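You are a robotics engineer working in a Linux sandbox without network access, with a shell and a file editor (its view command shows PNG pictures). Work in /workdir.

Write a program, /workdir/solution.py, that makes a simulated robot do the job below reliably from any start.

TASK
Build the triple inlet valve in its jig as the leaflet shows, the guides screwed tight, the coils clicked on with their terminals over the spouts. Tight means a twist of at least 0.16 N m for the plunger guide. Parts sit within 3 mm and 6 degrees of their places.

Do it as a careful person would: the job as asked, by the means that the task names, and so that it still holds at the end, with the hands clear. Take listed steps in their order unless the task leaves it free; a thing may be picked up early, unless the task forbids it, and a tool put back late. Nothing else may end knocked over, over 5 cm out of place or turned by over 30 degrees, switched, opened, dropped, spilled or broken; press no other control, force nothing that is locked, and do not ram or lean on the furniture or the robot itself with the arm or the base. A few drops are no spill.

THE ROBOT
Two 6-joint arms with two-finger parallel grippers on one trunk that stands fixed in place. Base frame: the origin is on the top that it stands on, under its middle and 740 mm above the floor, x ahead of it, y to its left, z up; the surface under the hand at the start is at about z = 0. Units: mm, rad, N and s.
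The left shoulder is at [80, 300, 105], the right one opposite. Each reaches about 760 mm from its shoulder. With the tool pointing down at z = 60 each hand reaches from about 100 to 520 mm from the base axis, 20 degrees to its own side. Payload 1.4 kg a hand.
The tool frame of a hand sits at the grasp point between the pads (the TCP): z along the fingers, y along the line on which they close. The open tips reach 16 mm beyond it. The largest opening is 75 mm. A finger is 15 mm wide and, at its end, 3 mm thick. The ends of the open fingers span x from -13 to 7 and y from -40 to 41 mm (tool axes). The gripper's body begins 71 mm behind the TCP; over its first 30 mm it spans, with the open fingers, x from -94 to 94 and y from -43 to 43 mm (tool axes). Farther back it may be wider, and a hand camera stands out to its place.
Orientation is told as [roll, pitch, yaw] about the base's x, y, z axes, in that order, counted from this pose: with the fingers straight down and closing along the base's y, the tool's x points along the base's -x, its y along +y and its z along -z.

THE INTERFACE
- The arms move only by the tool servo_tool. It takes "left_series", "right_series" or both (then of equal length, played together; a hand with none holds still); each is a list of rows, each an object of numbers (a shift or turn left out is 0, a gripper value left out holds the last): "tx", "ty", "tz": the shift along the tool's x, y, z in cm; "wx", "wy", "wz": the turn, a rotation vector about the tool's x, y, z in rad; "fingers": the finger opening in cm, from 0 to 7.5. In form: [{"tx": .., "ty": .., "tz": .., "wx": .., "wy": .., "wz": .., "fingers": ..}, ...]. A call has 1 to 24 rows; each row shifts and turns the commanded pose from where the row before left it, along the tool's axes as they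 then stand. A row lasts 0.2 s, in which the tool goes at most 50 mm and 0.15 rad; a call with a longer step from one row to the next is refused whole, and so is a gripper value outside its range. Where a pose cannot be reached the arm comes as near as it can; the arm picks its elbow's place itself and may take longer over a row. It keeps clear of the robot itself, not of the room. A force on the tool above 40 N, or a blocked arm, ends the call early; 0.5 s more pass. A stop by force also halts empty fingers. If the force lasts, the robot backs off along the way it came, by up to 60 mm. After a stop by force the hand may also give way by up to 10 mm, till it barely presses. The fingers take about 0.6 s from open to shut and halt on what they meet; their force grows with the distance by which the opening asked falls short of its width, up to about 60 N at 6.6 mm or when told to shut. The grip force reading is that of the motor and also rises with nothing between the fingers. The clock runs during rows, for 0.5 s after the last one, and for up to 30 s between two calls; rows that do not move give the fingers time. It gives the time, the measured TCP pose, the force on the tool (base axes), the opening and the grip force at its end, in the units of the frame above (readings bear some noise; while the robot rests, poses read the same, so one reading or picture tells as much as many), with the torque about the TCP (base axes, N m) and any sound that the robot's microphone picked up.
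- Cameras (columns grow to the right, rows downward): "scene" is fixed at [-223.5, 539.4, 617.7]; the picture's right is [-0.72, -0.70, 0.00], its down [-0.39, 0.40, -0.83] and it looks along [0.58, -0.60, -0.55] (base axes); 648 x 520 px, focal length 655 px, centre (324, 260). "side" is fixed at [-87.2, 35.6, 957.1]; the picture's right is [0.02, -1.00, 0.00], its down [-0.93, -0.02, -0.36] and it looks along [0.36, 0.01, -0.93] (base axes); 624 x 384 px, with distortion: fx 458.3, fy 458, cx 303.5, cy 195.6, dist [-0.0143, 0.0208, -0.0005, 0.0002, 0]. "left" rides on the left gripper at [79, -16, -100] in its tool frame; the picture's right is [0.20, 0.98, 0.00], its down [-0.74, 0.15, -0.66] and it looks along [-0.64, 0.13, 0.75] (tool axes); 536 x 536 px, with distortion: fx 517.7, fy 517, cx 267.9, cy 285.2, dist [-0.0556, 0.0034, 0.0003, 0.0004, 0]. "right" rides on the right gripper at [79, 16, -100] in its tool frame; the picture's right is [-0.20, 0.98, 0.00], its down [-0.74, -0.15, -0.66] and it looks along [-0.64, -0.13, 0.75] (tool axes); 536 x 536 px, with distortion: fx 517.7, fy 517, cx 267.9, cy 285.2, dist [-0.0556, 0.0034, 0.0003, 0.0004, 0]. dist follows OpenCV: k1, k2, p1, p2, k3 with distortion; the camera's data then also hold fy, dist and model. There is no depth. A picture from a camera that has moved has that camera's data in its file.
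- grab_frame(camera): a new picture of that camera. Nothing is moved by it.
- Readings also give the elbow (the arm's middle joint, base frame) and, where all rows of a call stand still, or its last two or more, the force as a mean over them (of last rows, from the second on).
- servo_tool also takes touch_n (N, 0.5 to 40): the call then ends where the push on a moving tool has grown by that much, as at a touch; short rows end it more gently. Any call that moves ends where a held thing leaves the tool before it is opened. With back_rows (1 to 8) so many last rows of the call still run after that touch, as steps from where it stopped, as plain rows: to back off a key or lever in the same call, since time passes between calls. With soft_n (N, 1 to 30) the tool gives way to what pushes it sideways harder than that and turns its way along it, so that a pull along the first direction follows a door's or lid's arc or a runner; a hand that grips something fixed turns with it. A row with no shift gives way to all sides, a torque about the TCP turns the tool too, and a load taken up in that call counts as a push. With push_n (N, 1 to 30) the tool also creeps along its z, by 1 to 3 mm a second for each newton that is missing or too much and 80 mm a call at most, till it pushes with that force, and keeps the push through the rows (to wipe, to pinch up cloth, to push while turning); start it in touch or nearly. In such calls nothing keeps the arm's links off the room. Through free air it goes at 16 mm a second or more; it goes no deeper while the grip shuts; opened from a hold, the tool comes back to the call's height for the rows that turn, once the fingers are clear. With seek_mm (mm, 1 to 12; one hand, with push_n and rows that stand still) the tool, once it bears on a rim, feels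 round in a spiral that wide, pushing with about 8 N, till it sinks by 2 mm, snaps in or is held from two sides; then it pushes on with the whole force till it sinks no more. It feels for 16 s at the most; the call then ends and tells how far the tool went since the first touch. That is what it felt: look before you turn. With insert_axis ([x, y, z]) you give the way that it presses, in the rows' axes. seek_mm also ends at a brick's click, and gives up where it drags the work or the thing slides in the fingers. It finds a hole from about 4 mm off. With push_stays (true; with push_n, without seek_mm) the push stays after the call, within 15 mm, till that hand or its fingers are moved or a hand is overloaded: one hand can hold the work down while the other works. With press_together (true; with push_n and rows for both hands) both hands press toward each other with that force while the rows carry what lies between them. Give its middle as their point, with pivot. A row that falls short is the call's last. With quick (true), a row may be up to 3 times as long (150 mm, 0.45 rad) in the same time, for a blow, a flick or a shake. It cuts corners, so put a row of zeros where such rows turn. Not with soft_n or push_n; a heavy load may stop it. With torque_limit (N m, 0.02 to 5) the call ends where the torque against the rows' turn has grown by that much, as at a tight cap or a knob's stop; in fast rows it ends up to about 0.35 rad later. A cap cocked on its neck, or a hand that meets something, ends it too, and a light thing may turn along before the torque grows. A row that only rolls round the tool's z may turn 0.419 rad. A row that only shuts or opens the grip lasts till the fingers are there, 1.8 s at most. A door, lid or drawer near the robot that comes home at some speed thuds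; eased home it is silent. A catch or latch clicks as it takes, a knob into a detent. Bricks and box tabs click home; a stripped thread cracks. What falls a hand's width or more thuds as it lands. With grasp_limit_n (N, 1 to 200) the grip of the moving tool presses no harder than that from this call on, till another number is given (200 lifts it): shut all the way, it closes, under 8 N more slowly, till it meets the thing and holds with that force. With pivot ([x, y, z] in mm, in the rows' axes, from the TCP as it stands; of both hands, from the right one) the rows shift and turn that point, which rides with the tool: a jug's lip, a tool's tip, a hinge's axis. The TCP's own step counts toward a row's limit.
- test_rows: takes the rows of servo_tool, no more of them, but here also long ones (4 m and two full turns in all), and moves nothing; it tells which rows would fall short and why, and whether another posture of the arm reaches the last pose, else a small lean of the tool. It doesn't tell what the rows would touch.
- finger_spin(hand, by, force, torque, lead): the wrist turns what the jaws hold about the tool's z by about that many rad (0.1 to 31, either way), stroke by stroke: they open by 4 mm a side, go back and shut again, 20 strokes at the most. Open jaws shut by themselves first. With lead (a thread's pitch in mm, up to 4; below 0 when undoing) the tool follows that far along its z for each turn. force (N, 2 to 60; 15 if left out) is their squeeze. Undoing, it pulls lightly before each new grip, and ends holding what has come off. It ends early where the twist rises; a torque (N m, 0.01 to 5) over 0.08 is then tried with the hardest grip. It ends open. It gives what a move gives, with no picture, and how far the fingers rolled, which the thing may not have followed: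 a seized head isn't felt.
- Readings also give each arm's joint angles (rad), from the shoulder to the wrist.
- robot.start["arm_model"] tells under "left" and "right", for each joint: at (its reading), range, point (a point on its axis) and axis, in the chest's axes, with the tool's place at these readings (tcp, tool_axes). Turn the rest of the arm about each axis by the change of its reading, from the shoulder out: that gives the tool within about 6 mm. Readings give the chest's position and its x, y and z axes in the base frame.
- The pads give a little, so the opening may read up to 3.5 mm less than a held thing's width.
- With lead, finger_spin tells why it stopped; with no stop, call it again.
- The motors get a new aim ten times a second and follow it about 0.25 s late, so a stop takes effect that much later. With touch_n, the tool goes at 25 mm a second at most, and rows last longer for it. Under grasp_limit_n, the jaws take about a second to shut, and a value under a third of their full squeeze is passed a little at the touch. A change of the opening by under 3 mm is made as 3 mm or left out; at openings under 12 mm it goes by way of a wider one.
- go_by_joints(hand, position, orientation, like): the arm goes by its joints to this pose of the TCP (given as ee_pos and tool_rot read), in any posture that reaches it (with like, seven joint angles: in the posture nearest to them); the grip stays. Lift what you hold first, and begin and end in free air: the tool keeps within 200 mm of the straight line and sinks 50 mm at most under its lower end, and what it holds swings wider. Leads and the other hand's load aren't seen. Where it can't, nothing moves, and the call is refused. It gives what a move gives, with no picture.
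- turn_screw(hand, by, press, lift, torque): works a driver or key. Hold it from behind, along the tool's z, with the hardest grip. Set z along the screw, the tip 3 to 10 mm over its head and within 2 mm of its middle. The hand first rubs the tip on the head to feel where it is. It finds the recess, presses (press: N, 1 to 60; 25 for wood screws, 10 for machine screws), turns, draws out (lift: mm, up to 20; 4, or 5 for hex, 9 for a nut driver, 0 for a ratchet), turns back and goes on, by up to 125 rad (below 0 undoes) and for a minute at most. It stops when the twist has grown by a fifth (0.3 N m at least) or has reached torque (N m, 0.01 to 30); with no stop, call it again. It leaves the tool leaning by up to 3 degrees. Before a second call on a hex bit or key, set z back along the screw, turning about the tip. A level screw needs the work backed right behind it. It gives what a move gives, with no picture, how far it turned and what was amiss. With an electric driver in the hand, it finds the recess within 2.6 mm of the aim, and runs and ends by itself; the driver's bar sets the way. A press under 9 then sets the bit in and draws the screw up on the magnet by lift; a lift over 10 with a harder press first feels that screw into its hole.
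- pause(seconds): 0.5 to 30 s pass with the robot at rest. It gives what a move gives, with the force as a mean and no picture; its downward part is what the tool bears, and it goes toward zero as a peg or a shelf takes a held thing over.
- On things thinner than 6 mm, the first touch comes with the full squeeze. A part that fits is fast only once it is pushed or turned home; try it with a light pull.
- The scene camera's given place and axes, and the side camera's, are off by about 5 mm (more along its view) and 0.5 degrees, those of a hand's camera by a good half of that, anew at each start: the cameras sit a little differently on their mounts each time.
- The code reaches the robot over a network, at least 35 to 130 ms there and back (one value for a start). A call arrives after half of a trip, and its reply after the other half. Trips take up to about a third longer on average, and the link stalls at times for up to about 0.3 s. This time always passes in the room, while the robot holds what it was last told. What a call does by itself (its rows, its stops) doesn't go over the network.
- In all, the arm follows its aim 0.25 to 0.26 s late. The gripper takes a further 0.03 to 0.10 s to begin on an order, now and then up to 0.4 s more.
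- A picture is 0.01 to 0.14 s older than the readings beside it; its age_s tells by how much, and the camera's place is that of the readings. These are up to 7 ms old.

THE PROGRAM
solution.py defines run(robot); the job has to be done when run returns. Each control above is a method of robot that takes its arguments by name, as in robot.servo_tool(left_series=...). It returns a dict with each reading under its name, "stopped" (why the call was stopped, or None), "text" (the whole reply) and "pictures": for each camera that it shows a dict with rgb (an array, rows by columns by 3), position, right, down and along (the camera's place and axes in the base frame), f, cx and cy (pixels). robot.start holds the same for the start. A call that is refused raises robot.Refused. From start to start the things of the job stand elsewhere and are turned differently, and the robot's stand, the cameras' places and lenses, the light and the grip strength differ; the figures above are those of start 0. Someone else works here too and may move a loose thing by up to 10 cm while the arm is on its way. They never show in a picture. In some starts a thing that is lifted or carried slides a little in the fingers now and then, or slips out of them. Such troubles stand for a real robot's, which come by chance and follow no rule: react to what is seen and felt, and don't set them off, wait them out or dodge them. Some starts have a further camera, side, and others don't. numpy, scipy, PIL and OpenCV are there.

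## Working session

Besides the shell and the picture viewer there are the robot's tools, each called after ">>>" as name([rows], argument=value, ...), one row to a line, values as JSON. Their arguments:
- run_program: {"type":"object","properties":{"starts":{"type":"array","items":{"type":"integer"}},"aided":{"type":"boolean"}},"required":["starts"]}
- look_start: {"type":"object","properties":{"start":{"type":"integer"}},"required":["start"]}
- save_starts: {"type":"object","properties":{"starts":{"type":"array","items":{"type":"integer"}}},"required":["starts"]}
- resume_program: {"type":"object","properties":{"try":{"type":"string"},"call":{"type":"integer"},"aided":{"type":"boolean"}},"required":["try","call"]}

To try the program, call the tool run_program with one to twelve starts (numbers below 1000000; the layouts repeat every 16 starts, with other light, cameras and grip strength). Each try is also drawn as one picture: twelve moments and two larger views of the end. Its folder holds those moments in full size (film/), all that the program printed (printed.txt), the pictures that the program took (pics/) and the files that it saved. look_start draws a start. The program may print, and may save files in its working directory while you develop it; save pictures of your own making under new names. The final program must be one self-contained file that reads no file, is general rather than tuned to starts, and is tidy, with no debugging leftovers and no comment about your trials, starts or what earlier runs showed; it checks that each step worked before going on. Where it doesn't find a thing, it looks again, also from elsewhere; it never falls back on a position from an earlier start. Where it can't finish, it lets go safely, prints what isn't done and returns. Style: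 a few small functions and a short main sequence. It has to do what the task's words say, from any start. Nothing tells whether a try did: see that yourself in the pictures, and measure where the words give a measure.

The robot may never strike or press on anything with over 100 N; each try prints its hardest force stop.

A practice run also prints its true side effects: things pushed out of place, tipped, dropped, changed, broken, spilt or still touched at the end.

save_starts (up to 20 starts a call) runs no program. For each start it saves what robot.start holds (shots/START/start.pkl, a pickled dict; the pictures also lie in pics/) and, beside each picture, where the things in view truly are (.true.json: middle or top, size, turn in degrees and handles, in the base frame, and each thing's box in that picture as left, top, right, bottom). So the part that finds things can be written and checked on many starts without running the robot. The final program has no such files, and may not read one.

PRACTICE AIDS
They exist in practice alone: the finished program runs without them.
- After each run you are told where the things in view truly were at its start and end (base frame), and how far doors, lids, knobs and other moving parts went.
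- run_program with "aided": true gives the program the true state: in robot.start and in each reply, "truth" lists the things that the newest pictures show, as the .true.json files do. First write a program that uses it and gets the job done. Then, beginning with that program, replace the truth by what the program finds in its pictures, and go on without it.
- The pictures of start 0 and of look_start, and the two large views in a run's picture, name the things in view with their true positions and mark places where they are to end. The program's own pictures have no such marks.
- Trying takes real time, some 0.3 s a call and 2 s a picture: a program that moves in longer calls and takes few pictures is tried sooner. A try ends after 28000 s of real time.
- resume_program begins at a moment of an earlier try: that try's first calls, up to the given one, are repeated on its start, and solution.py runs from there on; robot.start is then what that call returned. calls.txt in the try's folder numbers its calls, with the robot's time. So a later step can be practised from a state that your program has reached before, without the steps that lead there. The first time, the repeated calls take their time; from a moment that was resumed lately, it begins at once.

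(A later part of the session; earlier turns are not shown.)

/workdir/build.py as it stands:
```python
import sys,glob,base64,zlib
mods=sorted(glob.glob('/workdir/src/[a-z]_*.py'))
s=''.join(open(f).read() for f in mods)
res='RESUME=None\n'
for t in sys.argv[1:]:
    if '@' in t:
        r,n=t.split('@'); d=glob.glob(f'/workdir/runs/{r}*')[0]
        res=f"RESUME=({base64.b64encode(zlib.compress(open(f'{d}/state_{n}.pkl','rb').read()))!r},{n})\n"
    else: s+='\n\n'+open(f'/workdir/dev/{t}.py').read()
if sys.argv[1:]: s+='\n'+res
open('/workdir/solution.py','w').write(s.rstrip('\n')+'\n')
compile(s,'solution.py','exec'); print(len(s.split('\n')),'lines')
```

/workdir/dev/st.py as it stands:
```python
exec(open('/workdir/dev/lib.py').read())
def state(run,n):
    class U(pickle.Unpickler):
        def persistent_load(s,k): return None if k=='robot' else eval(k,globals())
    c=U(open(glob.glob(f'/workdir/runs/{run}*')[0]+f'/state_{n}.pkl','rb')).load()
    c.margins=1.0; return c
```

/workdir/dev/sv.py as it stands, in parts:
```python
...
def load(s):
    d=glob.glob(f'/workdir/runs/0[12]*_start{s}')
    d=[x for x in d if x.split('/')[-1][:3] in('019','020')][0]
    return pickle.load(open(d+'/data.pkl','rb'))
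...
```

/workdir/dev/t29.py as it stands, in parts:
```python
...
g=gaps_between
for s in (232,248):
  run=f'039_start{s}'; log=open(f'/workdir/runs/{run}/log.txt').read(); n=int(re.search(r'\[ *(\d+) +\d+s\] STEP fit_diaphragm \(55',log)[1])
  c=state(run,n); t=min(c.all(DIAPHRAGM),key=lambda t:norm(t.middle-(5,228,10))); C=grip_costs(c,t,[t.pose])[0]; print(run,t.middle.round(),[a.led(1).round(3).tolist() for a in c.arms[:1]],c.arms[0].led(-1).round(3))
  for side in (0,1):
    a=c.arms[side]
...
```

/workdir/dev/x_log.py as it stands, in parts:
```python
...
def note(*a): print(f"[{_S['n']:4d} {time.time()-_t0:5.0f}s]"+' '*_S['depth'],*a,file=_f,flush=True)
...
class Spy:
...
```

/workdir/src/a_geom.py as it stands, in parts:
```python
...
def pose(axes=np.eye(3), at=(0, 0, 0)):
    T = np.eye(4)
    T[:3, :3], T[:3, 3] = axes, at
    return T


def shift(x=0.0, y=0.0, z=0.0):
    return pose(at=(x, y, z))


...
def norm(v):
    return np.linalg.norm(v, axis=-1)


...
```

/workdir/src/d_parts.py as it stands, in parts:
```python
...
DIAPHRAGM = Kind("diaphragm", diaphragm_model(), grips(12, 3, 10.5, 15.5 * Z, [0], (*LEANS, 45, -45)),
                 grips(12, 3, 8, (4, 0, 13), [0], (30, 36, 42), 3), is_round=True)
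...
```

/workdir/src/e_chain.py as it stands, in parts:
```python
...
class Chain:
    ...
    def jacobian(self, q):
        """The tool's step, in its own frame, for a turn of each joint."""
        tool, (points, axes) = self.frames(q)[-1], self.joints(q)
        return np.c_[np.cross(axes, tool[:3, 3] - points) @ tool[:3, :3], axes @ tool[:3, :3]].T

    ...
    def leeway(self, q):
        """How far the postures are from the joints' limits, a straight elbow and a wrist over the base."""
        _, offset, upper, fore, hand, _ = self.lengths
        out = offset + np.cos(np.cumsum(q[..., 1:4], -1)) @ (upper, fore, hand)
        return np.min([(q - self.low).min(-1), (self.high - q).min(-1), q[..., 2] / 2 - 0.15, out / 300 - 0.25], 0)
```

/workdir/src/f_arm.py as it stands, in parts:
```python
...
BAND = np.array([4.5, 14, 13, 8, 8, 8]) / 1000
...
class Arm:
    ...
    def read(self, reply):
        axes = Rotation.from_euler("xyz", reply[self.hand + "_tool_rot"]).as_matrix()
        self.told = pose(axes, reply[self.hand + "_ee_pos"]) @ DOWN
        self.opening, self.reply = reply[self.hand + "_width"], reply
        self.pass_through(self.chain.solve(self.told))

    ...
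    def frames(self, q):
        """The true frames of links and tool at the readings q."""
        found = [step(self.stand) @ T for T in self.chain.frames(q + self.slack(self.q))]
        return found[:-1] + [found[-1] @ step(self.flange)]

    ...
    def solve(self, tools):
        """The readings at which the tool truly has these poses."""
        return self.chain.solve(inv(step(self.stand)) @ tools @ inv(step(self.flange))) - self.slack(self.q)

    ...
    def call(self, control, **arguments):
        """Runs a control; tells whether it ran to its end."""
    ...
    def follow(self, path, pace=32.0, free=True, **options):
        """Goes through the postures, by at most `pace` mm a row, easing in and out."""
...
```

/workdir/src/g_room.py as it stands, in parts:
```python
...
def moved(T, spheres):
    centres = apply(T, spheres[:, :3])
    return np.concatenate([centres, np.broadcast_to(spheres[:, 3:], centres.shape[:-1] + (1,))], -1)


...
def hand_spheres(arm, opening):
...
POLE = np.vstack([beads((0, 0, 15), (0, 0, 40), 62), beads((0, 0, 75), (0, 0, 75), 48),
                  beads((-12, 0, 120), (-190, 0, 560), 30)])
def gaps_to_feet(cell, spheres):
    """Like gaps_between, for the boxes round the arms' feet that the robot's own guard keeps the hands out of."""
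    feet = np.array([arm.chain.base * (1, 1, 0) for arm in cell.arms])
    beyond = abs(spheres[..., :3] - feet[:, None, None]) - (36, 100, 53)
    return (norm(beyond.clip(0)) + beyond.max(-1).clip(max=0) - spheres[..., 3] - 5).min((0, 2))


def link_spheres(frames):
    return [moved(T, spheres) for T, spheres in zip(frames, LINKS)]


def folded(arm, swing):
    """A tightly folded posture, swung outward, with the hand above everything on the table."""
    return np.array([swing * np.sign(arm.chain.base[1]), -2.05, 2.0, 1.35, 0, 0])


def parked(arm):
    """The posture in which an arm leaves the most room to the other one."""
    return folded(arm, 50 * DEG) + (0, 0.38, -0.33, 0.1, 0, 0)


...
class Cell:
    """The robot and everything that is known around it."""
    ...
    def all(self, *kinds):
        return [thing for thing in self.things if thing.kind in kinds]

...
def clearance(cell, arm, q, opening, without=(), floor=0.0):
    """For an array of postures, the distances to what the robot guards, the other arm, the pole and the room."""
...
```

>>> run_program(starts=[264,280,296,312,328,208,209,210])

```text
start 264: the program ran to its end; ended at 657 s after 643 calls; force stops 0; side effects: none; picture: runs/041_start264/film.png
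truly, at the start (base frame, mm): valve body middle [30.0, 473.0, 17.0], turned 152.0 degrees; diaphragm middle [316.0, 237.0, 10.0], turned 172.0 degrees; diaphragm middle [5.0, 228.0, 10.0], turned 106.0 degrees; diaphragm middle [302.0, 300.0, 10.0], turned 43.0 degrees; plunger guide middle [457.0, -153.0, 14.0], turned -46.0 degrees; coil middle [113.0, -3.0, 12.0], turned -141.0 degrees; plunger guide middle [370.0, -190.0, 14.0], turned -49.0 degrees; coil middle [321.0, -31.0, 12.0], turned -39.0 degrees; plunger guide middle [134.0, -115.0, 14.0], turned -140.0 degrees; coil middle [316.0, 150.0, 12.0], turned 24.0 degrees; leaflet middle [466.0, 283.0, 133.0], turned -91.0 degrees
truly, at the end (base frame, mm): valve body middle [203.0, 199.0, 25.0], turned -90.0 degrees; diaphragm middle [204.0, 199.0, 44.0], turned -142.0 degrees; diaphragm middle [5.0, 228.0, 10.0], turned 106.0 degrees; diaphragm middle [205.0, 145.0, 44.0], turned 67.0 degrees; plunger guide middle [457.0, -153.0, 14.0], turned -46.0 degrees; coil middle [113.0, -3.0, 12.0], turned -141.0 degrees; plunger guide middle [370.0, -190.0, 14.0], turned -49.0 degrees; coil middle [321.0, -31.0, 12.0], turned -39.0 degrees; plunger guide middle [134.0, -115.0, 14.0], turned -140.0 degrees; coil middle [316.0, 150.0, 12.0], turned 24.0 degrees; leaflet middle [466.0, 283.0, 133.0], turned -91.0 degrees
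Stopped, as there is no free way for the arm. Not done: put in the left diaphragm; put in the right plunger; put in the middle plunger; put in the left plunger; set on the right guide; screw the right guide tight; set on the middle guide; screw the middle guide tight; set on the left guide; screw the left guide tight; click on the right coil; click on the middle coil; click on the left coil

start 280: the program ran to its end; ended at 1696 s after 874 calls; force stops 0; side effects: none; picture: runs/041_start280/film.png
truly, at the start (base frame, mm): valve body middle [30.0, 473.0, 17.0], turned 152.0 degrees; diaphragm middle [316.0, 237.0, 10.0], turned 172.0 degrees; plunger middle [175.0, 35.0, 20.0], turned -90.0 degrees; diaphragm middle [5.0, 228.0, 10.0], turned 106.0 degrees; plunger middle [215.0, 35.0, 20.0], turned -90.0 degrees; diaphragm middle [302.0, 300.0, 10.0], turned 43.0 degrees; plunger guide middle [457.0, -153.0, 14.0], turned -46.0 degrees; coil middle [113.0, -3.0, 12.0], turned -141.0 degrees; plunger guide middle [370.0, -190.0, 14.0], turned -49.0 degrees; coil middle [321.0, -31.0, 12.0], turned -39.0 degrees; plunger guide middle [134.0, -115.0, 14.0], turned -140.0 degrees; coil middle [316.0, 150.0, 12.0], turned 24.0 degrees; leaflet middle [466.0, 283.0, 133.0], turned -91.0 degrees
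truly, at the end (base frame, mm): valve body middle [204.0, 201.0, 25.0], turned -90.0 degrees; diaphragm middle [205.0, 201.0, 44.0], turned -144.0 degrees; diaphragm middle [205.0, 147.0, 44.0], turned 60.0 degrees; plunger guide middle [205.0, 256.0, 60.0], turned 88.0 degrees; coil middle [199.0, 256.0, 71.0], turned -90.0 degrees; plunger guide middle [205.0, 146.0, 60.0], turned 69.0 degrees; coil middle [199.0, 146.0, 71.0], turned -90.0 degrees; plunger guide middle [205.0, 201.0, 60.0], turned -10.0 degrees; coil middle [199.0, 201.0, 71.0], turned -90.0 degrees; leaflet middle [466.0, 283.0, 133.0], turned -91.0 degrees

start 296: the program ran to its end; ended at 676 s after 593 calls; force stops 0; side effects: none; picture: runs/041_start296/film.png
truly, at the start (base frame, mm): valve body middle [30.0, 473.0, 17.0], turned 152.0 degrees; diaphragm middle [316.0, 237.0, 10.0], turned 172.0 degrees; plunger middle [175.0, 35.0, 20.0], turned -90.0 degrees; diaphragm middle [5.0, 228.0, 10.0], turned 106.0 degrees; plunger middle [215.0, 35.0, 20.0], turned -90.0 degrees; diaphragm middle [302.0, 300.0, 10.0], turned 43.0 degrees; plunger middle [255.0, 35.0, 20.0], turned -90.0 degrees; plunger guide middle [457.0, -153.0, 14.0], turned -46.0 degrees; coil middle [113.0, -3.0, 12.0], turned -141.0 degrees; plunger guide middle [370.0, -190.0, 14.0], turned -49.0 degrees; coil middle [321.0, -31.0, 12.0], turned -39.0 degrees; plunger guide middle [134.0, -115.0, 14.0], turned -140.0 degrees; coil middle [316.0, 150.0, 12.0], turned 24.0 degrees; leaflet middle [466.0, 283.0, 133.0], turned -91.0 degrees
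truly, at the end (base frame, mm): valve body middle [203.0, 200.0, 25.0], turned -90.0 degrees; diaphragm middle [204.0, 200.0, 44.0], turned -141.0 degrees; plunger middle [175.0, 35.0, 20.0], turned -90.0 degrees; diaphragm middle [5.0, 228.0, 10.0], turned 106.0 degrees; plunger middle [215.0, 35.0, 20.0], turned -90.0 degrees; diaphragm middle [205.0, 144.0, 44.0], turned 67.0 degrees; plunger middle [255.0, 35.0, 20.0], turned -90.0 degrees; plunger guide middle [457.0, -153.0, 14.0], turned -46.0 degrees; coil middle [113.0, -3.0, 12.0], turned -141.0 degrees; plunger guide middle [370.0, -190.0, 14.0], turned -49.0 degrees; coil middle [321.0, -31.0, 12.0], turned -39.0 degrees; plunger guide middle [134.0, -115.0, 14.0], turned -140.0 degrees; coil middle [316.0, 150.0, 12.0], turned 24.0 degrees; leaflet middle [466.0, 283.0, 133.0], turned -91.0 degrees
Stopped, as there is no free way for the arm. Not done: put in the left diaphragm; put in the right plunger; put in the middle plunger; put in the left plunger; set on the right guide; screw the right guide tight; set on the middle guide; screw the middle guide tight; set on the left guide; screw the left guide tight; click on the right coil; click on the middle coil; click on the left coil

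start 312: the program ran to its end; ended at 693 s after 649 calls; force stops 0; side effects: none; picture: runs/041_start312/film.png
truly, at the start (base frame, mm): valve body middle [30.0, 473.0, 17.0], turned 152.0 degrees; diaphragm middle [316.0, 237.0, 10.0], turned 172.0 degrees; diaphragm middle [5.0, 228.0, 10.0], turned 106.0 degrees; diaphragm middle [302.0, 300.0, 10.0], turned 43.0 degrees; plunger guide middle [457.0, -153.0, 14.0], turned -46.0 degrees; coil middle [113.0, -3.0, 12.0], turned -141.0 degrees; plunger guide middle [370.0, -190.0, 14.0], turned -49.0 degrees; coil middle [321.0, -31.0, 12.0], turned -39.0 degrees; plunger guide middle [134.0, -115.0, 14.0], turned -140.0 degrees; coil middle [316.0, 150.0, 12.0], turned 24.0 degrees; leaflet middle [466.0, 283.0, 133.0], turned -91.0 degrees
truly, at the end (base frame, mm): valve body middle [203.0, 200.0, 25.0], turned -90.0 degrees; diaphragm middle [205.0, 144.0, 44.0], turned -160.0 degrees; diaphragm middle [-8.0, 238.0, 10.0], turned 100.0 degrees; diaphragm middle [206.0, 199.0, 44.0], turned 81.0 degrees; plunger guide middle [457.0, -153.0, 14.0], turned -46.0 degrees; coil middle [113.0, -3.0, 12.0], turned -141.0 degrees; plunger guide middle [370.0, -190.0, 14.0], turned -49.0 degrees; coil middle [321.0, -31.0, 12.0], turned -39.0 degrees; plunger guide middle [134.0, -115.0, 14.0], turned -140.0 degrees; coil middle [316.0, 150.0, 12.0], turned 24.0 degrees; leaflet middle [466.0, 283.0, 133.0], turned -91.0 degrees
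Stopped, as -0.32 is not a number from 0 to 7.5. Not done: put in the left diaphragm; put in the right plunger; put in the middle plunger; put in the left plunger; set on the right guide; screw the right guide tight; set on the middle guide; screw the middle guide tight; set on the left guide; screw the left guide tight; click on the right coil; click on the middle coil; click on the left coil

start 328: the program ran to its end; ended at 725 s after 661 calls; force stops 0; side effects: none; picture: runs/041_start328/film.png
truly, at the start (base frame, mm): valve body middle [30.0, 473.0, 17.0], turned 152.0 degrees; diaphragm middle [316.0, 237.0, 10.0], turned 172.0 degrees; diaphragm middle [5.0, 228.0, 10.0], turned 106.0 degrees; diaphragm middle [302.0, 300.0, 10.0], turned 43.0 degrees; plunger guide middle [457.0, -153.0, 14.0], turned -46.0 degrees; coil middle [113.0, -3.0, 12.0], turned -141.0 degrees; plunger guide middle [370.0, -190.0, 14.0], turned -49.0 degrees; coil middle [321.0, -31.0, 12.0], turned -39.0 degrees; plunger guide middle [134.0, -115.0, 14.0], turned -140.0 degrees; coil middle [316.0, 150.0, 12.0], turned 24.0 degrees; leaflet middle [466.0, 283.0, 133.0], turned -91.0 degrees
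truly, at the end (base frame, mm): valve body middle [204.0, 200.0, 25.0], turned -90.0 degrees; diaphragm middle [206.0, 200.0, 44.0], turned -141.0 degrees; diaphragm middle [2.0, 227.0, 10.0], turned 113.0 degrees; diaphragm middle [205.0, 144.0, 44.0], turned 68.0 degrees; plunger guide middle [457.0, -153.0, 14.0], turned -46.0 degrees; coil middle [113.0, -3.0, 12.0], turned -141.0 degrees; plunger guide middle [370.0, -190.0, 14.0], turned -49.0 degrees; coil middle [321.0, -31.0, 12.0], turned -39.0 degrees; plunger guide middle [134.0, -115.0, 14.0], turned -140.0 degrees; coil middle [316.0, 150.0, 12.0], turned 24.0 degrees; leaflet middle [466.0, 283.0, 133.0], turned -91.0 degrees
Stopped, as there is no free way for the arm. Not done: put in the left diaphragm; put in the right plunger; put in the middle plunger; put in the left plunger; set on the right guide; screw the right guide tight; set on the middle guide; screw the middle guide tight; set on the left guide; screw the left guide tight; click on the right coil; click on the middle coil; click on the left coil

start 208: the program ran to its end; ended at 1580 s after 812 calls; force stops 0; side effects: none; picture: runs/041_start208/film.png
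truly, at the start (base frame, mm): valve body middle [411.0, 148.0, 17.0], turned 88.0 degrees; diaphragm middle [306.0, 261.0, 10.0], turned 57.0 degrees; plunger middle [225.0, -215.0, 20.0], turned -90.0 degrees; diaphragm middle [341.0, 316.0, 10.0], turned 179.0 degrees; plunger middle [265.0, -215.0, 20.0], turned -90.0 degrees; diaphragm middle [85.0, -32.0, 10.0], turned 27.0 degrees; plunger middle [305.0, -215.0, 20.0], turned -90.0 degrees; plunger guide middle [2.0, -111.0, 14.0], turned 14.0 degrees; coil middle [375.0, -294.0, 12.0], turned 89.0 degrees; plunger guide middle [343.0, 16.0, 14.0], turned -43.0 degrees; coil middle [105.0, -134.0, 12.0], turned -143.0 degrees; plunger guide middle [148.0, -72.0, 14.0], turned -95.0 degrees; coil middle [253.0, -328.0, 12.0], turned 144.0 degrees; leaflet middle [601.0, -79.0, 133.0], turned -91.0 degrees
truly, at the end (base frame, mm): valve body middle [253.0, -50.0, 25.0], turned -90.0 degrees; diaphragm middle [254.0, -49.0, 44.0], turned 95.0 degrees; diaphragm middle [254.0, -104.0, 44.0], turned 120.0 degrees; diaphragm middle [255.0, 6.0, 44.0], turned -8.0 degrees; plunger guide middle [255.0, -50.0, 60.0], turned 143.0 degrees; coil middle [248.0, -105.0, 71.0], turned -91.0 degrees; plunger guide middle [255.0, 5.0, 60.0], turned -157.0 degrees; coil middle [248.0, -50.0, 71.0], turned -91.0 degrees; plunger guide middle [254.0, -105.0, 60.0], turned -46.0 degrees; coil middle [248.0, 5.0, 71.0], turned -90.0 degrees

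start 209: the program ran to its end; ended at 1571 s after 828 calls; force stops 0; side effects: none; picture: runs/041_start209/film.png
truly, at the start (base frame, mm): valve body middle [213.0, 341.0, 17.0], turned 176.0 degrees; diaphragm middle [160.0, 54.0, 10.0], turned 157.0 degrees; plunger middle [225.0, -115.0, 20.0], turned -90.0 degrees; diaphragm middle [161.0, 191.0, 10.0], turned 148.0 degrees; plunger middle [265.0, -115.0, 20.0], turned -90.0 degrees; diaphragm middle [346.0, 209.0, 10.0], turned 108.0 degrees; plunger middle [305.0, -115.0, 20.0], turned -90.0 degrees; plunger guide middle [253.0, -305.0, 14.0], turned 159.0 degrees; coil middle [424.0, -236.0, 12.0], turned 140.0 degrees; plunger guide middle [358.0, -185.0, 14.0], turned -86.0 degrees; coil middle [380.0, -74.0, 12.0], turned -40.0 degrees; plunger guide middle [409.0, 20.0, 14.0], turned 10.0 degrees; coil middle [58.0, -123.0, 12.0], turned 149.0 degrees; leaflet middle [569.0, 158.0, 133.0], turned -82.0 degrees
truly, at the end (base frame, mm): valve body middle [253.0, 50.0, 25.0], turned -90.0 degrees; diaphragm middle [255.0, 105.0, 44.0], turned 168.0 degrees; diaphragm middle [254.0, 51.0, 44.0], turned 127.0 degrees; diaphragm middle [254.0, -5.0, 44.0], turned 80.0 degrees; plunger guide middle [254.0, -5.0, 60.0], turned -21.0 degrees; coil middle [248.0, -5.0, 71.0], turned -90.0 degrees; plunger guide middle [254.0, 50.0, 60.0], turned -13.0 degrees; coil middle [248.0, 105.0, 71.0], turned -90.0 degrees; plunger guide middle [255.0, 105.0, 60.0], turned 150.0 degrees; coil middle [248.0, 50.0, 71.0], turned -90.0 degrees

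start 210: the program ran to its end; ended at 1548 s after 792 calls; force stops 0; side effects: none; picture: runs/041_start210/film.png
truly, at the start (base frame, mm): valve body middle [423.0, 353.0, 17.0], turned -105.0 degrees; diaphragm middle [283.0, 233.0, 10.0], turned 108.0 degrees; plunger middle [225.0, -115.0, 20.0], turned -90.0 degrees; diaphragm middle [403.0, 176.0, 10.0], turned 159.0 degrees; plunger middle [265.0, -115.0, 20.0], turned -90.0 degrees; diaphragm middle [96.0, 35.0, 10.0], turned -30.0 degrees; plunger middle [305.0, -115.0, 20.0], turned -90.0 degrees; plunger guide middle [376.0, -94.0, 14.0], turned 155.0 degrees; coil middle [148.0, -60.0, 12.0], turned -132.0 degrees; plunger guide middle [182.0, 97.0, 14.0], turned 102.0 degrees; coil middle [36.0, -130.0, 12.0], turned -119.0 degrees; plunger guide middle [348.0, -340.0, 14.0], turned 142.0 degrees; coil middle [456.0, -48.0, 12.0], turned -155.0 degrees; leaflet middle [619.0, 65.0, 133.0], turned -91.0 degrees
truly, at the end (base frame, mm): valve body middle [253.0, 50.0, 25.0], turned -90.0 degrees; diaphragm middle [254.0, -5.0, 44.0], turned 155.0 degrees; diaphragm middle [255.0, 104.0, 44.0], turned 140.0 degrees; diaphragm middle [254.0, 50.0, 44.0], turned 29.0 degrees; plunger guide middle [255.0, 50.0, 60.0], turned 51.0 degrees; coil middle [248.0, 105.0, 71.0], turned -91.0 degrees; plunger guide middle [255.0, 105.0, 60.0], turned 57.0 degrees; coil middle [248.0, -5.0, 71.0], turned -91.0 degrees; plunger guide middle [254.0, -5.0, 60.0], turned -92.0 degrees; coil middle [248.0, 50.0, 71.0], turned -90.0 degrees
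```

```bash
cd /workdir && cat > dev/l8.sh <<'E'
for s in $2; do echo == $s; awk '/STEP fit_diaphragm \(55/{on=1} /STEP fit_plunger/{on=0} on' runs/$1_start$s/log.txt | sed 's/^\[[^]]*\] *//' | awk '/^pick/{printf "\n%s %s %s:",$2,$4,$5} /^test_rows/{k=$0; sub(/; short.*/,"",k); sub(/test_rows +/,"",k); sub(/: the arm would meet the /,"",k); sub(/robot.s body/,"b",k); sub(/other arm/,"o",k); printf " %s",k} /^see diaph/{printf " SEE"} /^glide/{printf " G"} /out of reach/{printf " OOR"} /^close_on/{printf " CLOSE"} /^insert/{printf " INSERT"} /^set_down/{printf " SETDOWN"}' | cut -c1-${4:-100} | head -${3:-9}; echo; done
E
bash dev/l8.sh 041 "264 296 312 328" 10 90; grep -v test_rows runs/041_start312/log.txt | grep -v "^ \[" | tail -32 | cut -c1-200
```

```text
== 264

left 4. 232.: 16b 16b 16b 16b 12b 12b 12b 12b 12b 12b ok 16b 12b
left 4. 232.: 12b ok 12b ok 12b 12b 12b ok 12b 12b 12b 12b ok 12b 12b ok 12b
right 4. 232.: 13b 14b 12b 13b 11b ok 12b ok 12b 12b 12b 12b 12b 12b
right 4. 232.: 19b ok 19b 19b 6o 24o 12b ok 19b 19b 8o 12b 17b 18b 12b
right 4. 232.: 17b 19b ok 18b 19b 12b ok 12b 12b ok 13b 12b ok 12b 12b 19b
left 4. 232.: 12b ok 12b 13b ok 12b 6b 12b ok 12b ok 12b ok 9b 12b 12b ok 12b
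left 4. 232.: 11b ok 12b ok 12b ok 12b ok 12b ok 12b ok 12b ok 12b ok 12b 12b 12b ok 12b
left 4. 232.: 12b 13b ok 12b ok 12b 12b 12b 6: joint 4 at its end (1 is at the shoulder) S
right 3. 230.: ok 19b 23o 12b ok ok SEE G SEE OOR OOR OOR

== 296

left 2. 231.: 16b 15b 15b 16b 13b 12b
right 2. 231.: 13b 13b 13b 13b 13b 6o 23o 14b ok 8o 14b ok 8o 13b 13b
left 2. 231.: 12b ok 12b 12b 12b 12b 12b 11b ok 16b 16b 12b 12b ok 12b
left 2. 231.: 12b ok 12b ok 12b ok 12b ok 12b 12b ok 12b ok 12b ok 12b ok 12b ok 12b 12b
right 2. 231.: 11o 19b 23o 17b ok 17b 17b ok 11o 11o 19b 11o 19b 19b ok 19b
right 2. 231.: 13b 13b 13b 13b 12b ok 12b 13b 12b ok 13b 14b 12b 13b
right 2. 231.: 19b 9o 11o 7o 23o 19b 19b 12b 22o 19b 9o 19b 7o 6o
right 2. 231.: ok SEE OOR
left 2. 231.: ok 12b ok 12b ok 12b 12b 12b 12b ok 13b ok 12b ok 12b 12b ok 12b ok 12b

== 312

left 3. 230.: ok SEE OOR
right 5. 230.: ok 12b 12b 12b 12b 12b 12b 12b 12b 12b 12b 12b 12b
left 5. 230.: 12b ok 9b 12b ok 12b ok 12b ok 12b ok 12b 12b ok 12b ok 12b 12b 13b
right 5. 230.: 12b 12b ok 13b 13b ok 11b ok 13b 11o 12b 12b 10o 13b ok 13b
left 5. 230.: 12b 12b ok 12b 7b ok 12b 12b 12b 12b 12b 12b 12b 12b
right 5. 230.: 15b 12b 12b 12b ok 12b 14b 12b 19b 15b 12b 7o ok 12b
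right 5. 230.: 6o 23o 12b 23o 13b ok 12b 22o 12b ok 14b ok 8o 8o 8o 12b ok 13b ok 7o
right 5. 230.: 12b 12b 6o 24o 12b 12b 12b 13b ok 6o 23o 8o 12b ok 8o 13b
left 5. 230.: 12b 12b 12b 21b 12b ok 12b 9b ok 11b ok 12b ok 12b 10b ok 12b ok 8b

== 328

left 5. 232.: 12b 12b 12b 12b 12b 12b 12b 12b 12b
right 5. 232.: 12b 12b 12b 12b 12b 12b ok 12b 12b 12b 13b 12b ok 12b
right 5. 232.: 12b ok 12b 12b 12b 9o 12b ok 12b 12b 12b 12b ok 13b 12b
right 5. 232.: 12b 12b 12b ok 12b 12b 12b 12b 12b 12b 12b 12b 12b
left 5. 232.: 12b ok 12b ok 12b ok 12b ok 12b 12b 12b 16b 16b 12b 12b ok 12b
left 5. 232.: 16b ok 16b ok 12b 13b 12b 17b 12b ok 12b 12b 12b 12b 12b
left 5. 232.: 12b ok 12b ok 11b ok 12b 5b ok 12b ok 12b ok 12b ok 12b 12b 12b 18b 12b
right 5. 232.: 12b 12b 12b 12b 13b ok 12b 12b ok 12b 12b 12b 12b ok 12b
right 5. 232.: 13b 13b ok 12b 22o 12b ok 12b ok 12b 22o 12b 22o 8o 13b 13b 12b 13b

[ 579   560s]   reach_for right diaphragm@[  4. 230.  10.]
[ 580   561s]      fingers 18.050739391022944 -> 17.7 0.0 crept [ -2.    -4.26 -10.48]
[ 603   564s]    !! TROUBLE in reach_for : there is no free way for the arm
[ 603   564s]   !! TROUBLE in pick : there is no free way for the arm
[ 603   564s]  !! TROUBLE in fetch : there is no free way for the arm
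[ 603   564s] free_hands
[ 605   567s]    fingers 75 -> 75.0 0.1 crept [-2.53 -3.27 -8.61]
[ 605   567s] find_parts
[ 605   567s] fetch diaphragm@[  4. 230.  10.]
[ 605   568s]  pick right diaphragm@[  4. 230.  10.]
[ 605   568s]   reach_for right diaphragm@[  4. 230.  10.]
[ 606   569s]      fingers 18.038054543267208 -> 17.9 0.1 crept [-2.63 -3.18 -9.23]
[ 609   571s]      see diaphragm ok s=0.63  (1.8 -0.1 -0.3 -0.0 -0.2 -0.1)
[ 610   572s]      glide [  2. 224.  42.] err (-5.1 -5.7 -11.0 -1.1 0.7 0.6) F [-0.5, 0.2, 2.3]
[ 611   572s]      see diaphragm ok s=0.57  (2.2 -0.7 -0.3 -0.0 -0.1 -0.1)
[ 619   576s]      settle (-7.3 -5.2 -10.9 -1.1 0.8 0.7) -> (-6.0 -0.2 -8.4 0.3 0.6 -0.2) 8
[ 620   577s]      glide [  2. 224.  28.] err (-8.2 -0.2 -7.5 0.8 0.8 -0.2) F [-1.1, 1.7, 3.2]
[ 620   577s]   close_on right diaphragm@[  6. 229.  10.]
[ 621   578s]      see diaphragm ok s=0.50  (-4.6 1.2 0.4 0.2 0.1 0.2)
[ 629   582s]      settle (-4.2 -1.6 -7.5 0.6 0.7 -0.4) -> (-10.1 -2.6 -7.2 0.4 0.6 0.9) 8
[ 630   584s]      fingers 0 -> 7.4 1.8 crept [-1.29 -1.68 -3.13]
[ 631   584s]      fingers 17.9 -> 18.4 0.4 crept [-7.68  2.42  0.29]
[ 632   586s]      see diaphragm ok s=0.51 WIDE (-12.6 2.1 0.3 0.2 -0.0 0.1)
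[ 640   590s]      settle (-6.5 -3.9 -9.9 2.0 -0.8 -0.3) -> (-8.6 -3.8 -9.0 -0.3 0.2 0.5) 8
[ 641   591s]      fingers 0 -> 0.0 41.5 crept [-3.59 -0.3  -1.25]
[ 641   591s]    !! TROUBLE in close_on : the fingers did not close on the diaphragm
[ 641   591s]   !! TROUBLE in pick : the fingers did not close on the diaphragm
[ 641   591s]  !! TROUBLE in fetch : the fingers did not close on the diaphragm
[ 641   591s] free_hands
[ 642   591s]     >> servo_tool {} None right hand out of reach, approached as far as the arm can: row 1 (row 1: the arm would meet the robot's body; short by 5.0 mm and 0.017 rad)
[ 642   591s]    fingers 21 -> 0.0 42.1 crept [0. 0. 0.]
[ 648   597s] END 241 MB
```

```bash
cd /workdir && sed -i 's/for s in (232,248)/for s in (264,296,328,280)/; s/039_start/041_start/; s/for side in (0,1)/for side in (0,)/; s/\[:2\]:/[:3]:/' dev/t29.py; python3 dev/t29.py 2>&1 | cut -c1-200; grep -h -m1 "out of reach" runs/041_start312/log.txt | cut -c1-400; grep -h "test_rows" runs/041_start264/log.txt | awk 'NR>8' | grep -m3 "16:"; awk '/STEP fit_diaphragm \(55/{on=1} on' runs/041_start264/log.txt | head -12 | cut -c1-150; head -c 600 runs/041_start264/calls.txt
```

```text
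041_start264 [  4. 232.  10.] [[0.004, 0.002, 0.007, 0.011, 0.002, 0.01]] [-0.01 -0.01 -0.01 -0.01 -0.01 -0.  ]
   left 14.0 13 12 asread [ 11. 229.   5.] {'foot': [5, 6, 6], 'own': [(16), (5)]} {'foot': [4, 5, 5], 'own': [(14), (3)]}
   left 14.0 12 12 asread [ 12. 230.   5.] {'foot': [4, 4, 5], 'own': [(14), (3)]} {'foot': [3, 3, 4], 'own': [(12), (1)]}
   left 16.0 7 12 asread [ 12. 229.   5.] {'foot': [1, 1, 1], 'own': [(12), (3)]} {'foot': [-0, 0, 0], 'own': [(11), (1)]}
041_start296 [  2. 231.  10.] [[0.005, 0.003, 0.004, 0.014, 0.007, 0.004]] [-0.   -0.01 -0.02 -0.   -0.01 -0.01]
   left 13.0 13 12 asread [ 10. 227.   5.] {'foot': [6, 7, 7], 'own': [(18), (5)]} {'foot': [5, 6, 6], 'own': [(16), (3)]}
   left 14.0 7 12 asread [ 10. 227.   5.] {'foot': [2, 2, 2], 'own': [(15), (2)]} {'foot': [1, 1, 1], 'own': [(13), (0)]}
   left 16.0 12 12 asread [ 11. 227.   5.] {'foot': [5, 5, 6], 'own': [(17), (2)]} {'foot': [4, 5, 5], 'own': [(16), (0)]}
041_start328 [  5. 232.  10.] [[0.004, 0.006, 0.006, 0.006, 0.004, 0.003]] [-0.   -0.01 -0.01 -0.01 -0.   -0.  ]
   left 19.0 7 12 asread [ 11. 227.   5.] {'foot': [2, 2, 2], 'own': [(14), (-1)]} {'foot': [1, 1, 1], 'own': [(13), (-2)]}
   left 20.0 13 13 asread [ 11. 228.   5.] {'foot': [3, 3, 3], 'own': [(20), (1)]} {'foot': [2, 2, 2], 'own': [(18), (-0)]}
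   left 20.0 13 12 asread [ 11. 227.   5.] {'foot': [6, 7, 7], 'own': [(18), (2)]} {'foot': [5, 5, 5], 'own': [(16), (1)]}
041_start280 [  5. 230.  10.] [[0.005, 0.008, 0.001, 0.009, 0.006, 0.008]] [-0.01 -0.01 -0.02 -0.01 -0.   -0.01]
   left 13.0 7 12 asread [ 10. 227.   5.] {'foot': [2, 2, 3], 'own': [(15), (2)]} {'foot': [3, 3, 3], 'own': [(15), (2)]}
   left 15.0 13 12 asread [ 10. 227.   5.] {'foot': [7, 7, 7], 'own': [(18), (5)]} {'foot': [7, 7, 7], 'own': [(18), (4)]}
   left 16.0 12 12 asread [ 11. 227.   5.] {'foot': [5, 6, 6], 'own': [(16), (2)]} {'foot': [6, 6, 6], 'own': [(15), (2)]}
[ 221   301s]       >> servo_tool {} None left hand out of reach, approached as far as the arm can: row 3 (row 3: the arm would meet the robot's body; short by 4.0 mm and 0.0 rad)
[ 176   278s]       test_rows  16: the arm would meet the robot's body; short by 16.0 mm and 0.052 rad; a
[ 177   279s]       test_rows  16: the arm would meet the robot's body; short by 3.0 mm and 0.017 rad; an
[ 185   283s]       test_rows  16: the arm would meet the robot's body; short by 5.0 mm and 0.035 rad; an
[ 172   274s] STEP fit_diaphragm (55.0,)
[ 172   274s] CHECKPOINT fit_diaphragm
[ 172   274s] find_parts
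[ 172   274s] fetch diaphragm@[  4. 232.  10.]
[ 172   274s]  pick left diaphragm@[  4. 232.  10.]
[ 172   274s]   reach_for left diaphragm@[  4. 232.  10.]
[ 173   275s]      fingers 27.0 -> 27.0 0.0 crept [ 0.31  0.03 -0.  ]
[ 174   278s]       test_rows  16: the arm would meet the robot's body; short by 10.0 mm and 0.052 rad; a
[ 175   278s]       test_rows  16: the arm would meet the robot's body; short by 4.0 mm and 0.035 rad; an
[ 176   278s]       test_rows  16: the arm would meet the robot's body; short by 16.0 mm and 0.052 rad; a
[ 177   279s]       test_rows  16: the arm would meet the robot's body; short by 3.0 mm and 0.017 rad; an
[ 178   279s]       test_rows  12: the arm would meet the robot's body; short by 7.0 mm and 0.052 rad; an
1 0.1 s grab_frame
2 0.2 s grab_frame
3 1.6 s servo_tool
4 3.9 s servo_tool
5 4.0 s grab_frame
6 5.5 s servo_tool
7 8.7 s servo_tool
8 8.7 s grab_frame
9 8.9 s grab_frame
10 9.0 s grab_frame
11 10.3 s servo_tool
12 14.1 s servo_tool
13 14.2 s grab_frame
14 15.7 s servo_tool
15 19.4 s servo_tool
16 19.5 s grab_frame
17 19.7 s grab_frame
18 19.7 s grab_frame
19 21.1 s servo_tool
20 23.7 s servo_tool
21 23.7 s grab_frame
22 25.2 s servo_tool
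23 27.8 s servo_tool
24 27.8 s grab_frame
25 28.0 s grab_frame
26 28.1 s grab_frame
27 33.9 s test_rows
28 36.0 s servo_tool
29 36.1 s test_rows
30 40.2 s se
```

```bash
cd /workdir && cat > dev/t30.py <<'E'
exec(open('/workdir/dev/st.py').read())
g=gaps_between
c=state('041_start264',172); t=min(c.all(DIAPHRAGM),key=lambda t:norm(t.middle-(5,228,10)))
for side,h,sp,op in ((0,13,12,20),(0,12,12,20),(0,7,12,20),(1,8,3,20),(1,8,4,20),(1,8,5,20)):
    a=c.arms[side]; T=t.pose@t.kind.spins[sp]@t.kind.holds[h][1]; zs=(0,14,28,42,56,70,90); q=a.solve(np.array([shift(z=z)@T for z in zs]))
    fr=a.chain.frames(q); H=moved(fr[-1],hand_spheres(a,op)); L=link_spheres(fr); r=lambda v:np.round(v).astype(int).tolist()
    print(a.hand,h,sp,'foot',r(gaps_to_feet(c,H)),*(('own0',r(g(H,L[0])),'own1',r(g(H,L[1]))) if side==0 else ('pole',r(g(np.concatenate([H,*L[1:]],1),POLE)),'oth',r(clearance(c,a,q,op)[1]))),'lee',a.chain.leeway(q)[[0,2,4,6]])
    J=a.chain.jacobian(q[1]); tip=(a.chain.frames(q[1])[-1][:3,:3]@J[:3]); print('    lead x',(tip[0]*BAND*.8).round(1),'z',(tip[2]*BAND*.8).round(1),'down ways',np.sign(q[0]-q[2]),(q[0]-q[2]).round(3))
E
python3 dev/t30.py; python3 - <<'E'
import pickle
o=pickle.load(open('/workdir/runs/040_start8/probe.pkl','rb'))
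print([x[4] for x in o if 'short' in x[4]][5]); print([x[4] for x in o if 'short' not in x[4]][0])
E
```

```text
left 13 12 foot [6, 6, 5, 10, 20, 31, 49] own0 [23, 22, 18, 16, 14, 10, 9] own1 [6, 5, 6, 6, 8, 8, 12] lee [ 0.22  0.17  0.04 -0.1 ]
    lead x [0.3 0.7 3.1 0.9 0.2 0. ] z [-0.  -0.7 -0.   1.2  0.2 -0. ] down ways [-1.  1.  1. -1. -1. -1.] [-0.    0.08  0.04 -0.12 -0.   -0.  ]
left 12 12 foot [5, 4, 4, 8, 19, 31, 49] own0 [14, 21, 18, 15, 13, 9, 8] own1 [4, 3, 4, 5, 7, 9, 14] lee [ 0.24  0.2   0.07 -0.08]
    lead x [0.3 0.6 3.2 1.  0.2 0. ] z [-0.  -0.7 -0.3  1.1  0.2 -0. ] down ways [-1.  1.  1. -1. -1. -1.] [-0.    0.08  0.05 -0.13 -0.   -0.  ]
left 7 12 foot [1, 1, 1, 9, 19, 31, 50] own0 [19, 20, 15, 13, 11, 7, 7] own1 [3, 3, 4, 4, 7, 8, 12] lee [ 0.23  0.17  0.04 -0.1 ]
    lead x [0.3 0.6 3.1 0.9 0.2 0. ] z [ 0.  -0.7 -0.1  1.2  0.2 -0. ] down ways [-1.  1.  1. -1. -1. -1.] [-0.    0.08  0.04 -0.13 -0.   -0.  ]
right 8 3 foot [5, 5, 9, 17, 28, 41, 60] pole [0, 3, 6, 8, 10, 13, 17] oth [28, 29, 29, 32, 36, 36, 34] lee [0.31 0.26 0.21 0.11]
    lead x [-1.9  0.1  0.6  0.3 -1.  -0.2] z [-0.  -5.7 -3.4 -0.5 -0.4 -0. ] down ways [ 1.  1.  1. -1. -1.  1.] [ 0.    0.01  0.09 -0.1  -0.    0.  ]
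right 8 4 foot [2, 3, 6, 14, 26, 40, 59] pole [8, 11, 14, 17, 20, 23, 28] oth [29, 29, 30, 33, 37, 38, 36] lee [0.41 0.37 0.33 0.26]
    lead x [-1.9  0.1  0.6  0.3 -1.  -0.3] z [-0.  -5.7 -3.6 -0.6 -0.3 -0. ] down ways [ 1.  1.  1. -1. -1.  1.] [ 0.    0.02  0.07 -0.1  -0.    0.  ]
right 8 5 foot [1, 2, 3, 13, 25, 39, 59] pole [18, 20, 24, 28, 31, 34, 40] oth [25, 26, 27, 30, 34, 33, 31] lee [0.47 0.44 0.39 0.33]
    lead x [-1.9  0.1  0.5  0.2 -1.1 -0.3] z [-0.  -5.7 -3.8 -0.8 -0.2 -0. ] down ways [ 1.  1.  1. -1. -1.  1.] [ 0.    0.03  0.07 -0.1  -0.    0.  ]
left hand would fall short: row 6, 7, 8, 9 (row 6: the arm would meet the robot's body; short by 3.0 mm and 0.122 rad; no clear posture reaches the last pose from here; it does with the tool turned by [0.244, -0.105, 0.0] rad about the base axes)
every row is in reach
```

```bash
cd /workdir && cat > dev/x_sync.py <<'E'
def run(robot):
  try:
    cell=Cell(Spy(robot))
    for arm in cell.arms: arm.follow([folded(arm,0)],42); arm.follow([parked(arm)],42)
    arm=cell.arms[1]; arm.learn_lead=lambda w:None; arm.lead=np.outer((-0.8, 0.8), BAND)
    home=np.array([.5,-1.3,1.7,1.0,0,0]); d=np.array([1,-1,1,-1,1,1])*.08
    def lag(tag):
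        L=[]
        for s in (1,-1):
            arm.follow([home-s*d],30); arm.follow([home],10); L.append(arm.command[:3,3]-arm.told[:3,3])
        note('LAG',tag,np.mean(L,0).round(1),np.round(L,1).tolist())
    def sync():
        p=arm.told
        try: arm.call('go_by_joints',hand=arm.hand,position=arm.reply[arm.hand+'_ee_pos'],orientation=arm.reply[arm.hand+'_tool_rot'],like=arm.reply[arm.hand+'_joint angles']); note('synced; moved',(arm.told-p)[:3,3],'clock',arm.reply['clock'],arm.reply['text'][:100].replace('\n','|')); arm.command=p
        except robot.Refused as e: note('refused',e)
    lag('start'); lag('again')
    for how in ('none','sync','sync','limit'):
        arm.follow([np.array([1.2,-1.5,1.9,1.15,0,0])],30)
        if how=='limit': ok=arm.follow([np.array([1.2,-1.5,1.2,2.0,0,0])],20)
        else: ok=arm.follow([np.array([1.57,-1.0,1.6,0.95,0,0])],14)
        note('bump',ok,arm.told[:3,3],arm.reply['clock'])
        if how!='none': sync()
        lag(how)
        if how=='none': sync(); lag('late sync')
  except Exception: note(traceback.format_exc()); print('CRASH')
E
python3 build.py x_log x_sync
```

```text
1989 lines
```

>>> run_program(starts=[14], aided=true)

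```text
start 14: the program ran to its end; ended at 103 s after 45 calls; force stops 1, the hardest at 40 N; side effects: none; picture: runs/042_start14/film.png
truly, at the start (base frame, mm): valve body middle [188.0, 391.0, 17.0], turned 11.0 degrees; diaphragm middle [375.0, 394.0, 10.0], turned -174.0 degrees; plunger middle [275.0, 35.0, 20.0], turned -90.0 degrees; diaphragm middle [222.0, 554.0, 10.0], turned 121.0 degrees; plunger middle [315.0, 35.0, 20.0], turned -90.0 degrees; diaphragm middle [316.0, 553.0, 10.0], turned 73.0 degrees; plunger middle [355.0, 35.0, 20.0], turned -90.0 degrees; plunger guide middle [81.0, 95.0, 14.0], turned 116.0 degrees; coil middle [200.0, 124.0, 12.0], turned -126.0 degrees; plunger guide middle [178.0, -16.0, 14.0], turned 154.0 degrees; coil middle [456.0, -55.0, 12.0], turned -175.0 degrees; plunger guide middle [98.0, -29.0, 14.0], turned -41.0 degrees; coil middle [320.0, -142.0, 12.0], turned 77.0 degrees; leaflet middle [554.0, 214.0, 133.0], turned -91.0 degrees
truly, at the end (base frame, mm): valve body middle [188.0, 391.0, 17.0], turned 11.0 degrees; diaphragm middle [375.0, 394.0, 10.0], turned -174.0 degrees; plunger middle [275.0, 35.0, 20.0], turned -90.0 degrees; diaphragm middle [222.0, 554.0, 10.0], turned 121.0 degrees; plunger middle [315.0, 35.0, 20.0], turned -90.0 degrees; diaphragm middle [316.0, 553.0, 10.0], turned 73.0 degrees; plunger middle [355.0, 35.0, 20.0], turned -90.0 degrees; plunger guide middle [81.0, 95.0, 14.0], turned 116.0 degrees; coil middle [200.0, 124.0, 12.0], turned -126.0 degrees; plunger guide middle [191.0, 38.0, 14.0], turned -47.0 degrees; coil middle [456.0, -55.0, 12.0], turned -175.0 degrees; plunger guide middle [106.0, -19.0, 13.0], turned -42.0 degrees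; coil middle [333.0, -50.0, 12.0], turned -101.0 degrees; leaflet middle [554.0, 214.0, 133.0], turned -91.0 degrees
```

```bash
cd /workdir && cut -c13-230 runs/042_start14/log.txt
```

```text
] LAG start [-0.1  0.9  0.2] [[-1.9, 3.9, 1.1], [1.7, -2.2, -0.7]]
] LAG again [-0.5  0.6  0.2] [[-3.6, 4.1, 1.3], [2.6, -3.0, -0.8]]
]    >> servo_tool {} None right hand out of reach, approached as far as the arm can: row 9 (row 9: the arm would meet the robot's body; short by 5.0 mm and 0.017 rad)
] bump False [134.1 -54.3  26.6] 35.1
]    >> servo_tool {} stopped in row 5 (right hand): the force on the tool passed its limit at 40 N (the readings are from after the stop); the commanded pose is now the measured one stops so far: 1, the hardest at 40 
]    >> servo_tool {} None stops so far: 1, the hardest at 40 N
]    >> servo_tool {} None stops so far: 1, the hardest at 40 N
]    >> servo_tool {} None stops so far: 1, the hardest at 40 N
]    >> servo_tool {} None stops so far: 1, the hardest at 40 N
] LAG none [ -4.1 -10.8   0.2] [[-3.0, -10.1, 1.5], [-5.2, -11.6, -1.1]]
]    >> go_by_joints {'hand': 'right', 'position': [348.6, -136.5, 16.9], 'orientation': [0.014, -0.213, 0.501], 'like': [0.508, 0.276, 0.0, 1.936, 0.719, 1.559, 0.007]} None stops so far: 1, the hardest at 40 N
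] synced; moved [-0.1  0.8  0.1] clock 47.8 clock: 47.8|left_ee_pos: [208.9, 478.7, 123.5]|left_tool_rot: [0.003, -0.119, 0.881]|left_force: [-0
]    >> servo_tool {} None stops so far: 1, the hardest at 40 N
]    >> servo_tool {} None stops so far: 1, the hardest at 40 N
]    >> servo_tool {} None stops so far: 1, the hardest at 40 N
]    >> servo_tool {} None stops so far: 1, the hardest at 40 N
] LAG late sync [-1.   0.5  0.2] [[-4.9, 3.2, 1.1], [2.8, -2.3, -0.7]]
]    >> servo_tool {} None stops so far: 1, the hardest at 40 N
]    >> servo_tool {} None right hand out of reach, approached as far as the arm can: row 9 (row 9: the arm would meet the robot's body; short by 12.0 mm and 0.017 rad) | stops so far: 1, the hardest at 40 N
] bump False [134.6 -60.7  27.9] 60.8
]    >> go_by_joints {'hand': 'right', 'position': [134.6, -60.7, 27.9], 'orientation': [-0.087, 0.091, 1.38], 'like': [1.337, 0.239, 0.0, 1.974, 1.014, 1.663, -0.044]} None stops so far: 1, the hardest at 40 N
] synced; moved [ 2.4 -4.   2.3] clock 61.6 clock: 61.6|left_ee_pos: [208.9, 478.8, 123.5]|left_tool_rot: [0.003, -0.119, 0.881]|left_force: [0.
]    >> servo_tool {} None stops so far: 1, the hardest at 40 N
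]    >> servo_tool {} None stops so far: 1, the hardest at 40 N
]    >> servo_tool {} None stops so far: 1, the hardest at 40 N
]    >> servo_tool {} None stops so far: 1, the hardest at 40 N
] LAG sync [0.9 0.8 0.1] [[-0.6, 3.2, 1.3], [2.3, -1.7, -1.1]]
]    >> servo_tool {} None stops so far: 1, the hardest at 40 N
]    >> servo_tool {} None right hand out of reach, approached as far as the arm can: row 9 (row 9: the arm would meet the robot's body; short by 5.0 mm and 0.017 rad) | stops so far: 1, the hardest at 40 N
] bump False [133.4 -58.8  26.1] 76.2
]    >> go_by_joints {'hand': 'right', 'position': [133.4, -58.8, 26.1], 'orientation': [-0.079, 0.089, 1.382], 'like': [1.337, 0.246, 0.0, 1.974, 1.007, 1.655, -0.045]} None stops so far: 1, the hardest at 40 N
] synced; moved [ 2.5 -4.1  2.1] clock 77.0 clock: 77.0|left_ee_pos: [208.9, 478.8, 123.5]|left_tool_rot: [0.003, -0.119, 0.881]|left_force: [0.
]    >> servo_tool {} None stops so far: 1, the hardest at 40 N
]    >> servo_tool {} None stops so far: 1, the hardest at 40 N
]    >> servo_tool {} None stops so far: 1, the hardest at 40 N
]    >> servo_tool {} None stops so far: 1, the hardest at 40 N
] LAG sync [1.5 0.7 0. ] [[0.7, 3.7, 0.9], [2.2, -2.3, -0.8]]
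]    >> servo_tool {} None stops so far: 1, the hardest at 40 N
]    >> servo_tool {} None right hand out of reach, approached as far as the arm can: row 14 (row 14: joint 4 at its end (1 is at the shoulder); short by 8.0 mm and 0.0 rad) | stops so far: 1, the hardest at 40 N
] bump False [142.4 -91.4 157.1] 92.6
]    >> go_by_joints {'hand': 'right', 'position': [142.4, -91.4, 157.1], 'orientation': [0.0, 0.096, 1.201], 'like': [1.196, 0.077, 0.0, 1.641, 1.522, 1.573, -0.005]} None stops so far: 1, the hardest at 40 N
] synced; moved [ 0.8  0.2 -0.2] clock 93.4 clock: 93.4|left_ee_pos: [208.9, 478.8, 123.5]|left_tool_rot: [0.003, -0.119, 0.881]|left_force: [-0
]    >> servo_tool {} None stops so far: 1, the hardest at 40 N
]    >> servo_tool {} None stops so far: 1, the hardest at 40 N
]    >> servo_tool {} None stops so far: 1, the hardest at 40 N
]    >> servo_tool {} None stops so far: 1, the hardest at 40 N
] LAG limit [-0.2  0.9  0. ] [[-2.7, 5.3, 0.9], [2.2, -3.6, -0.8]]
```

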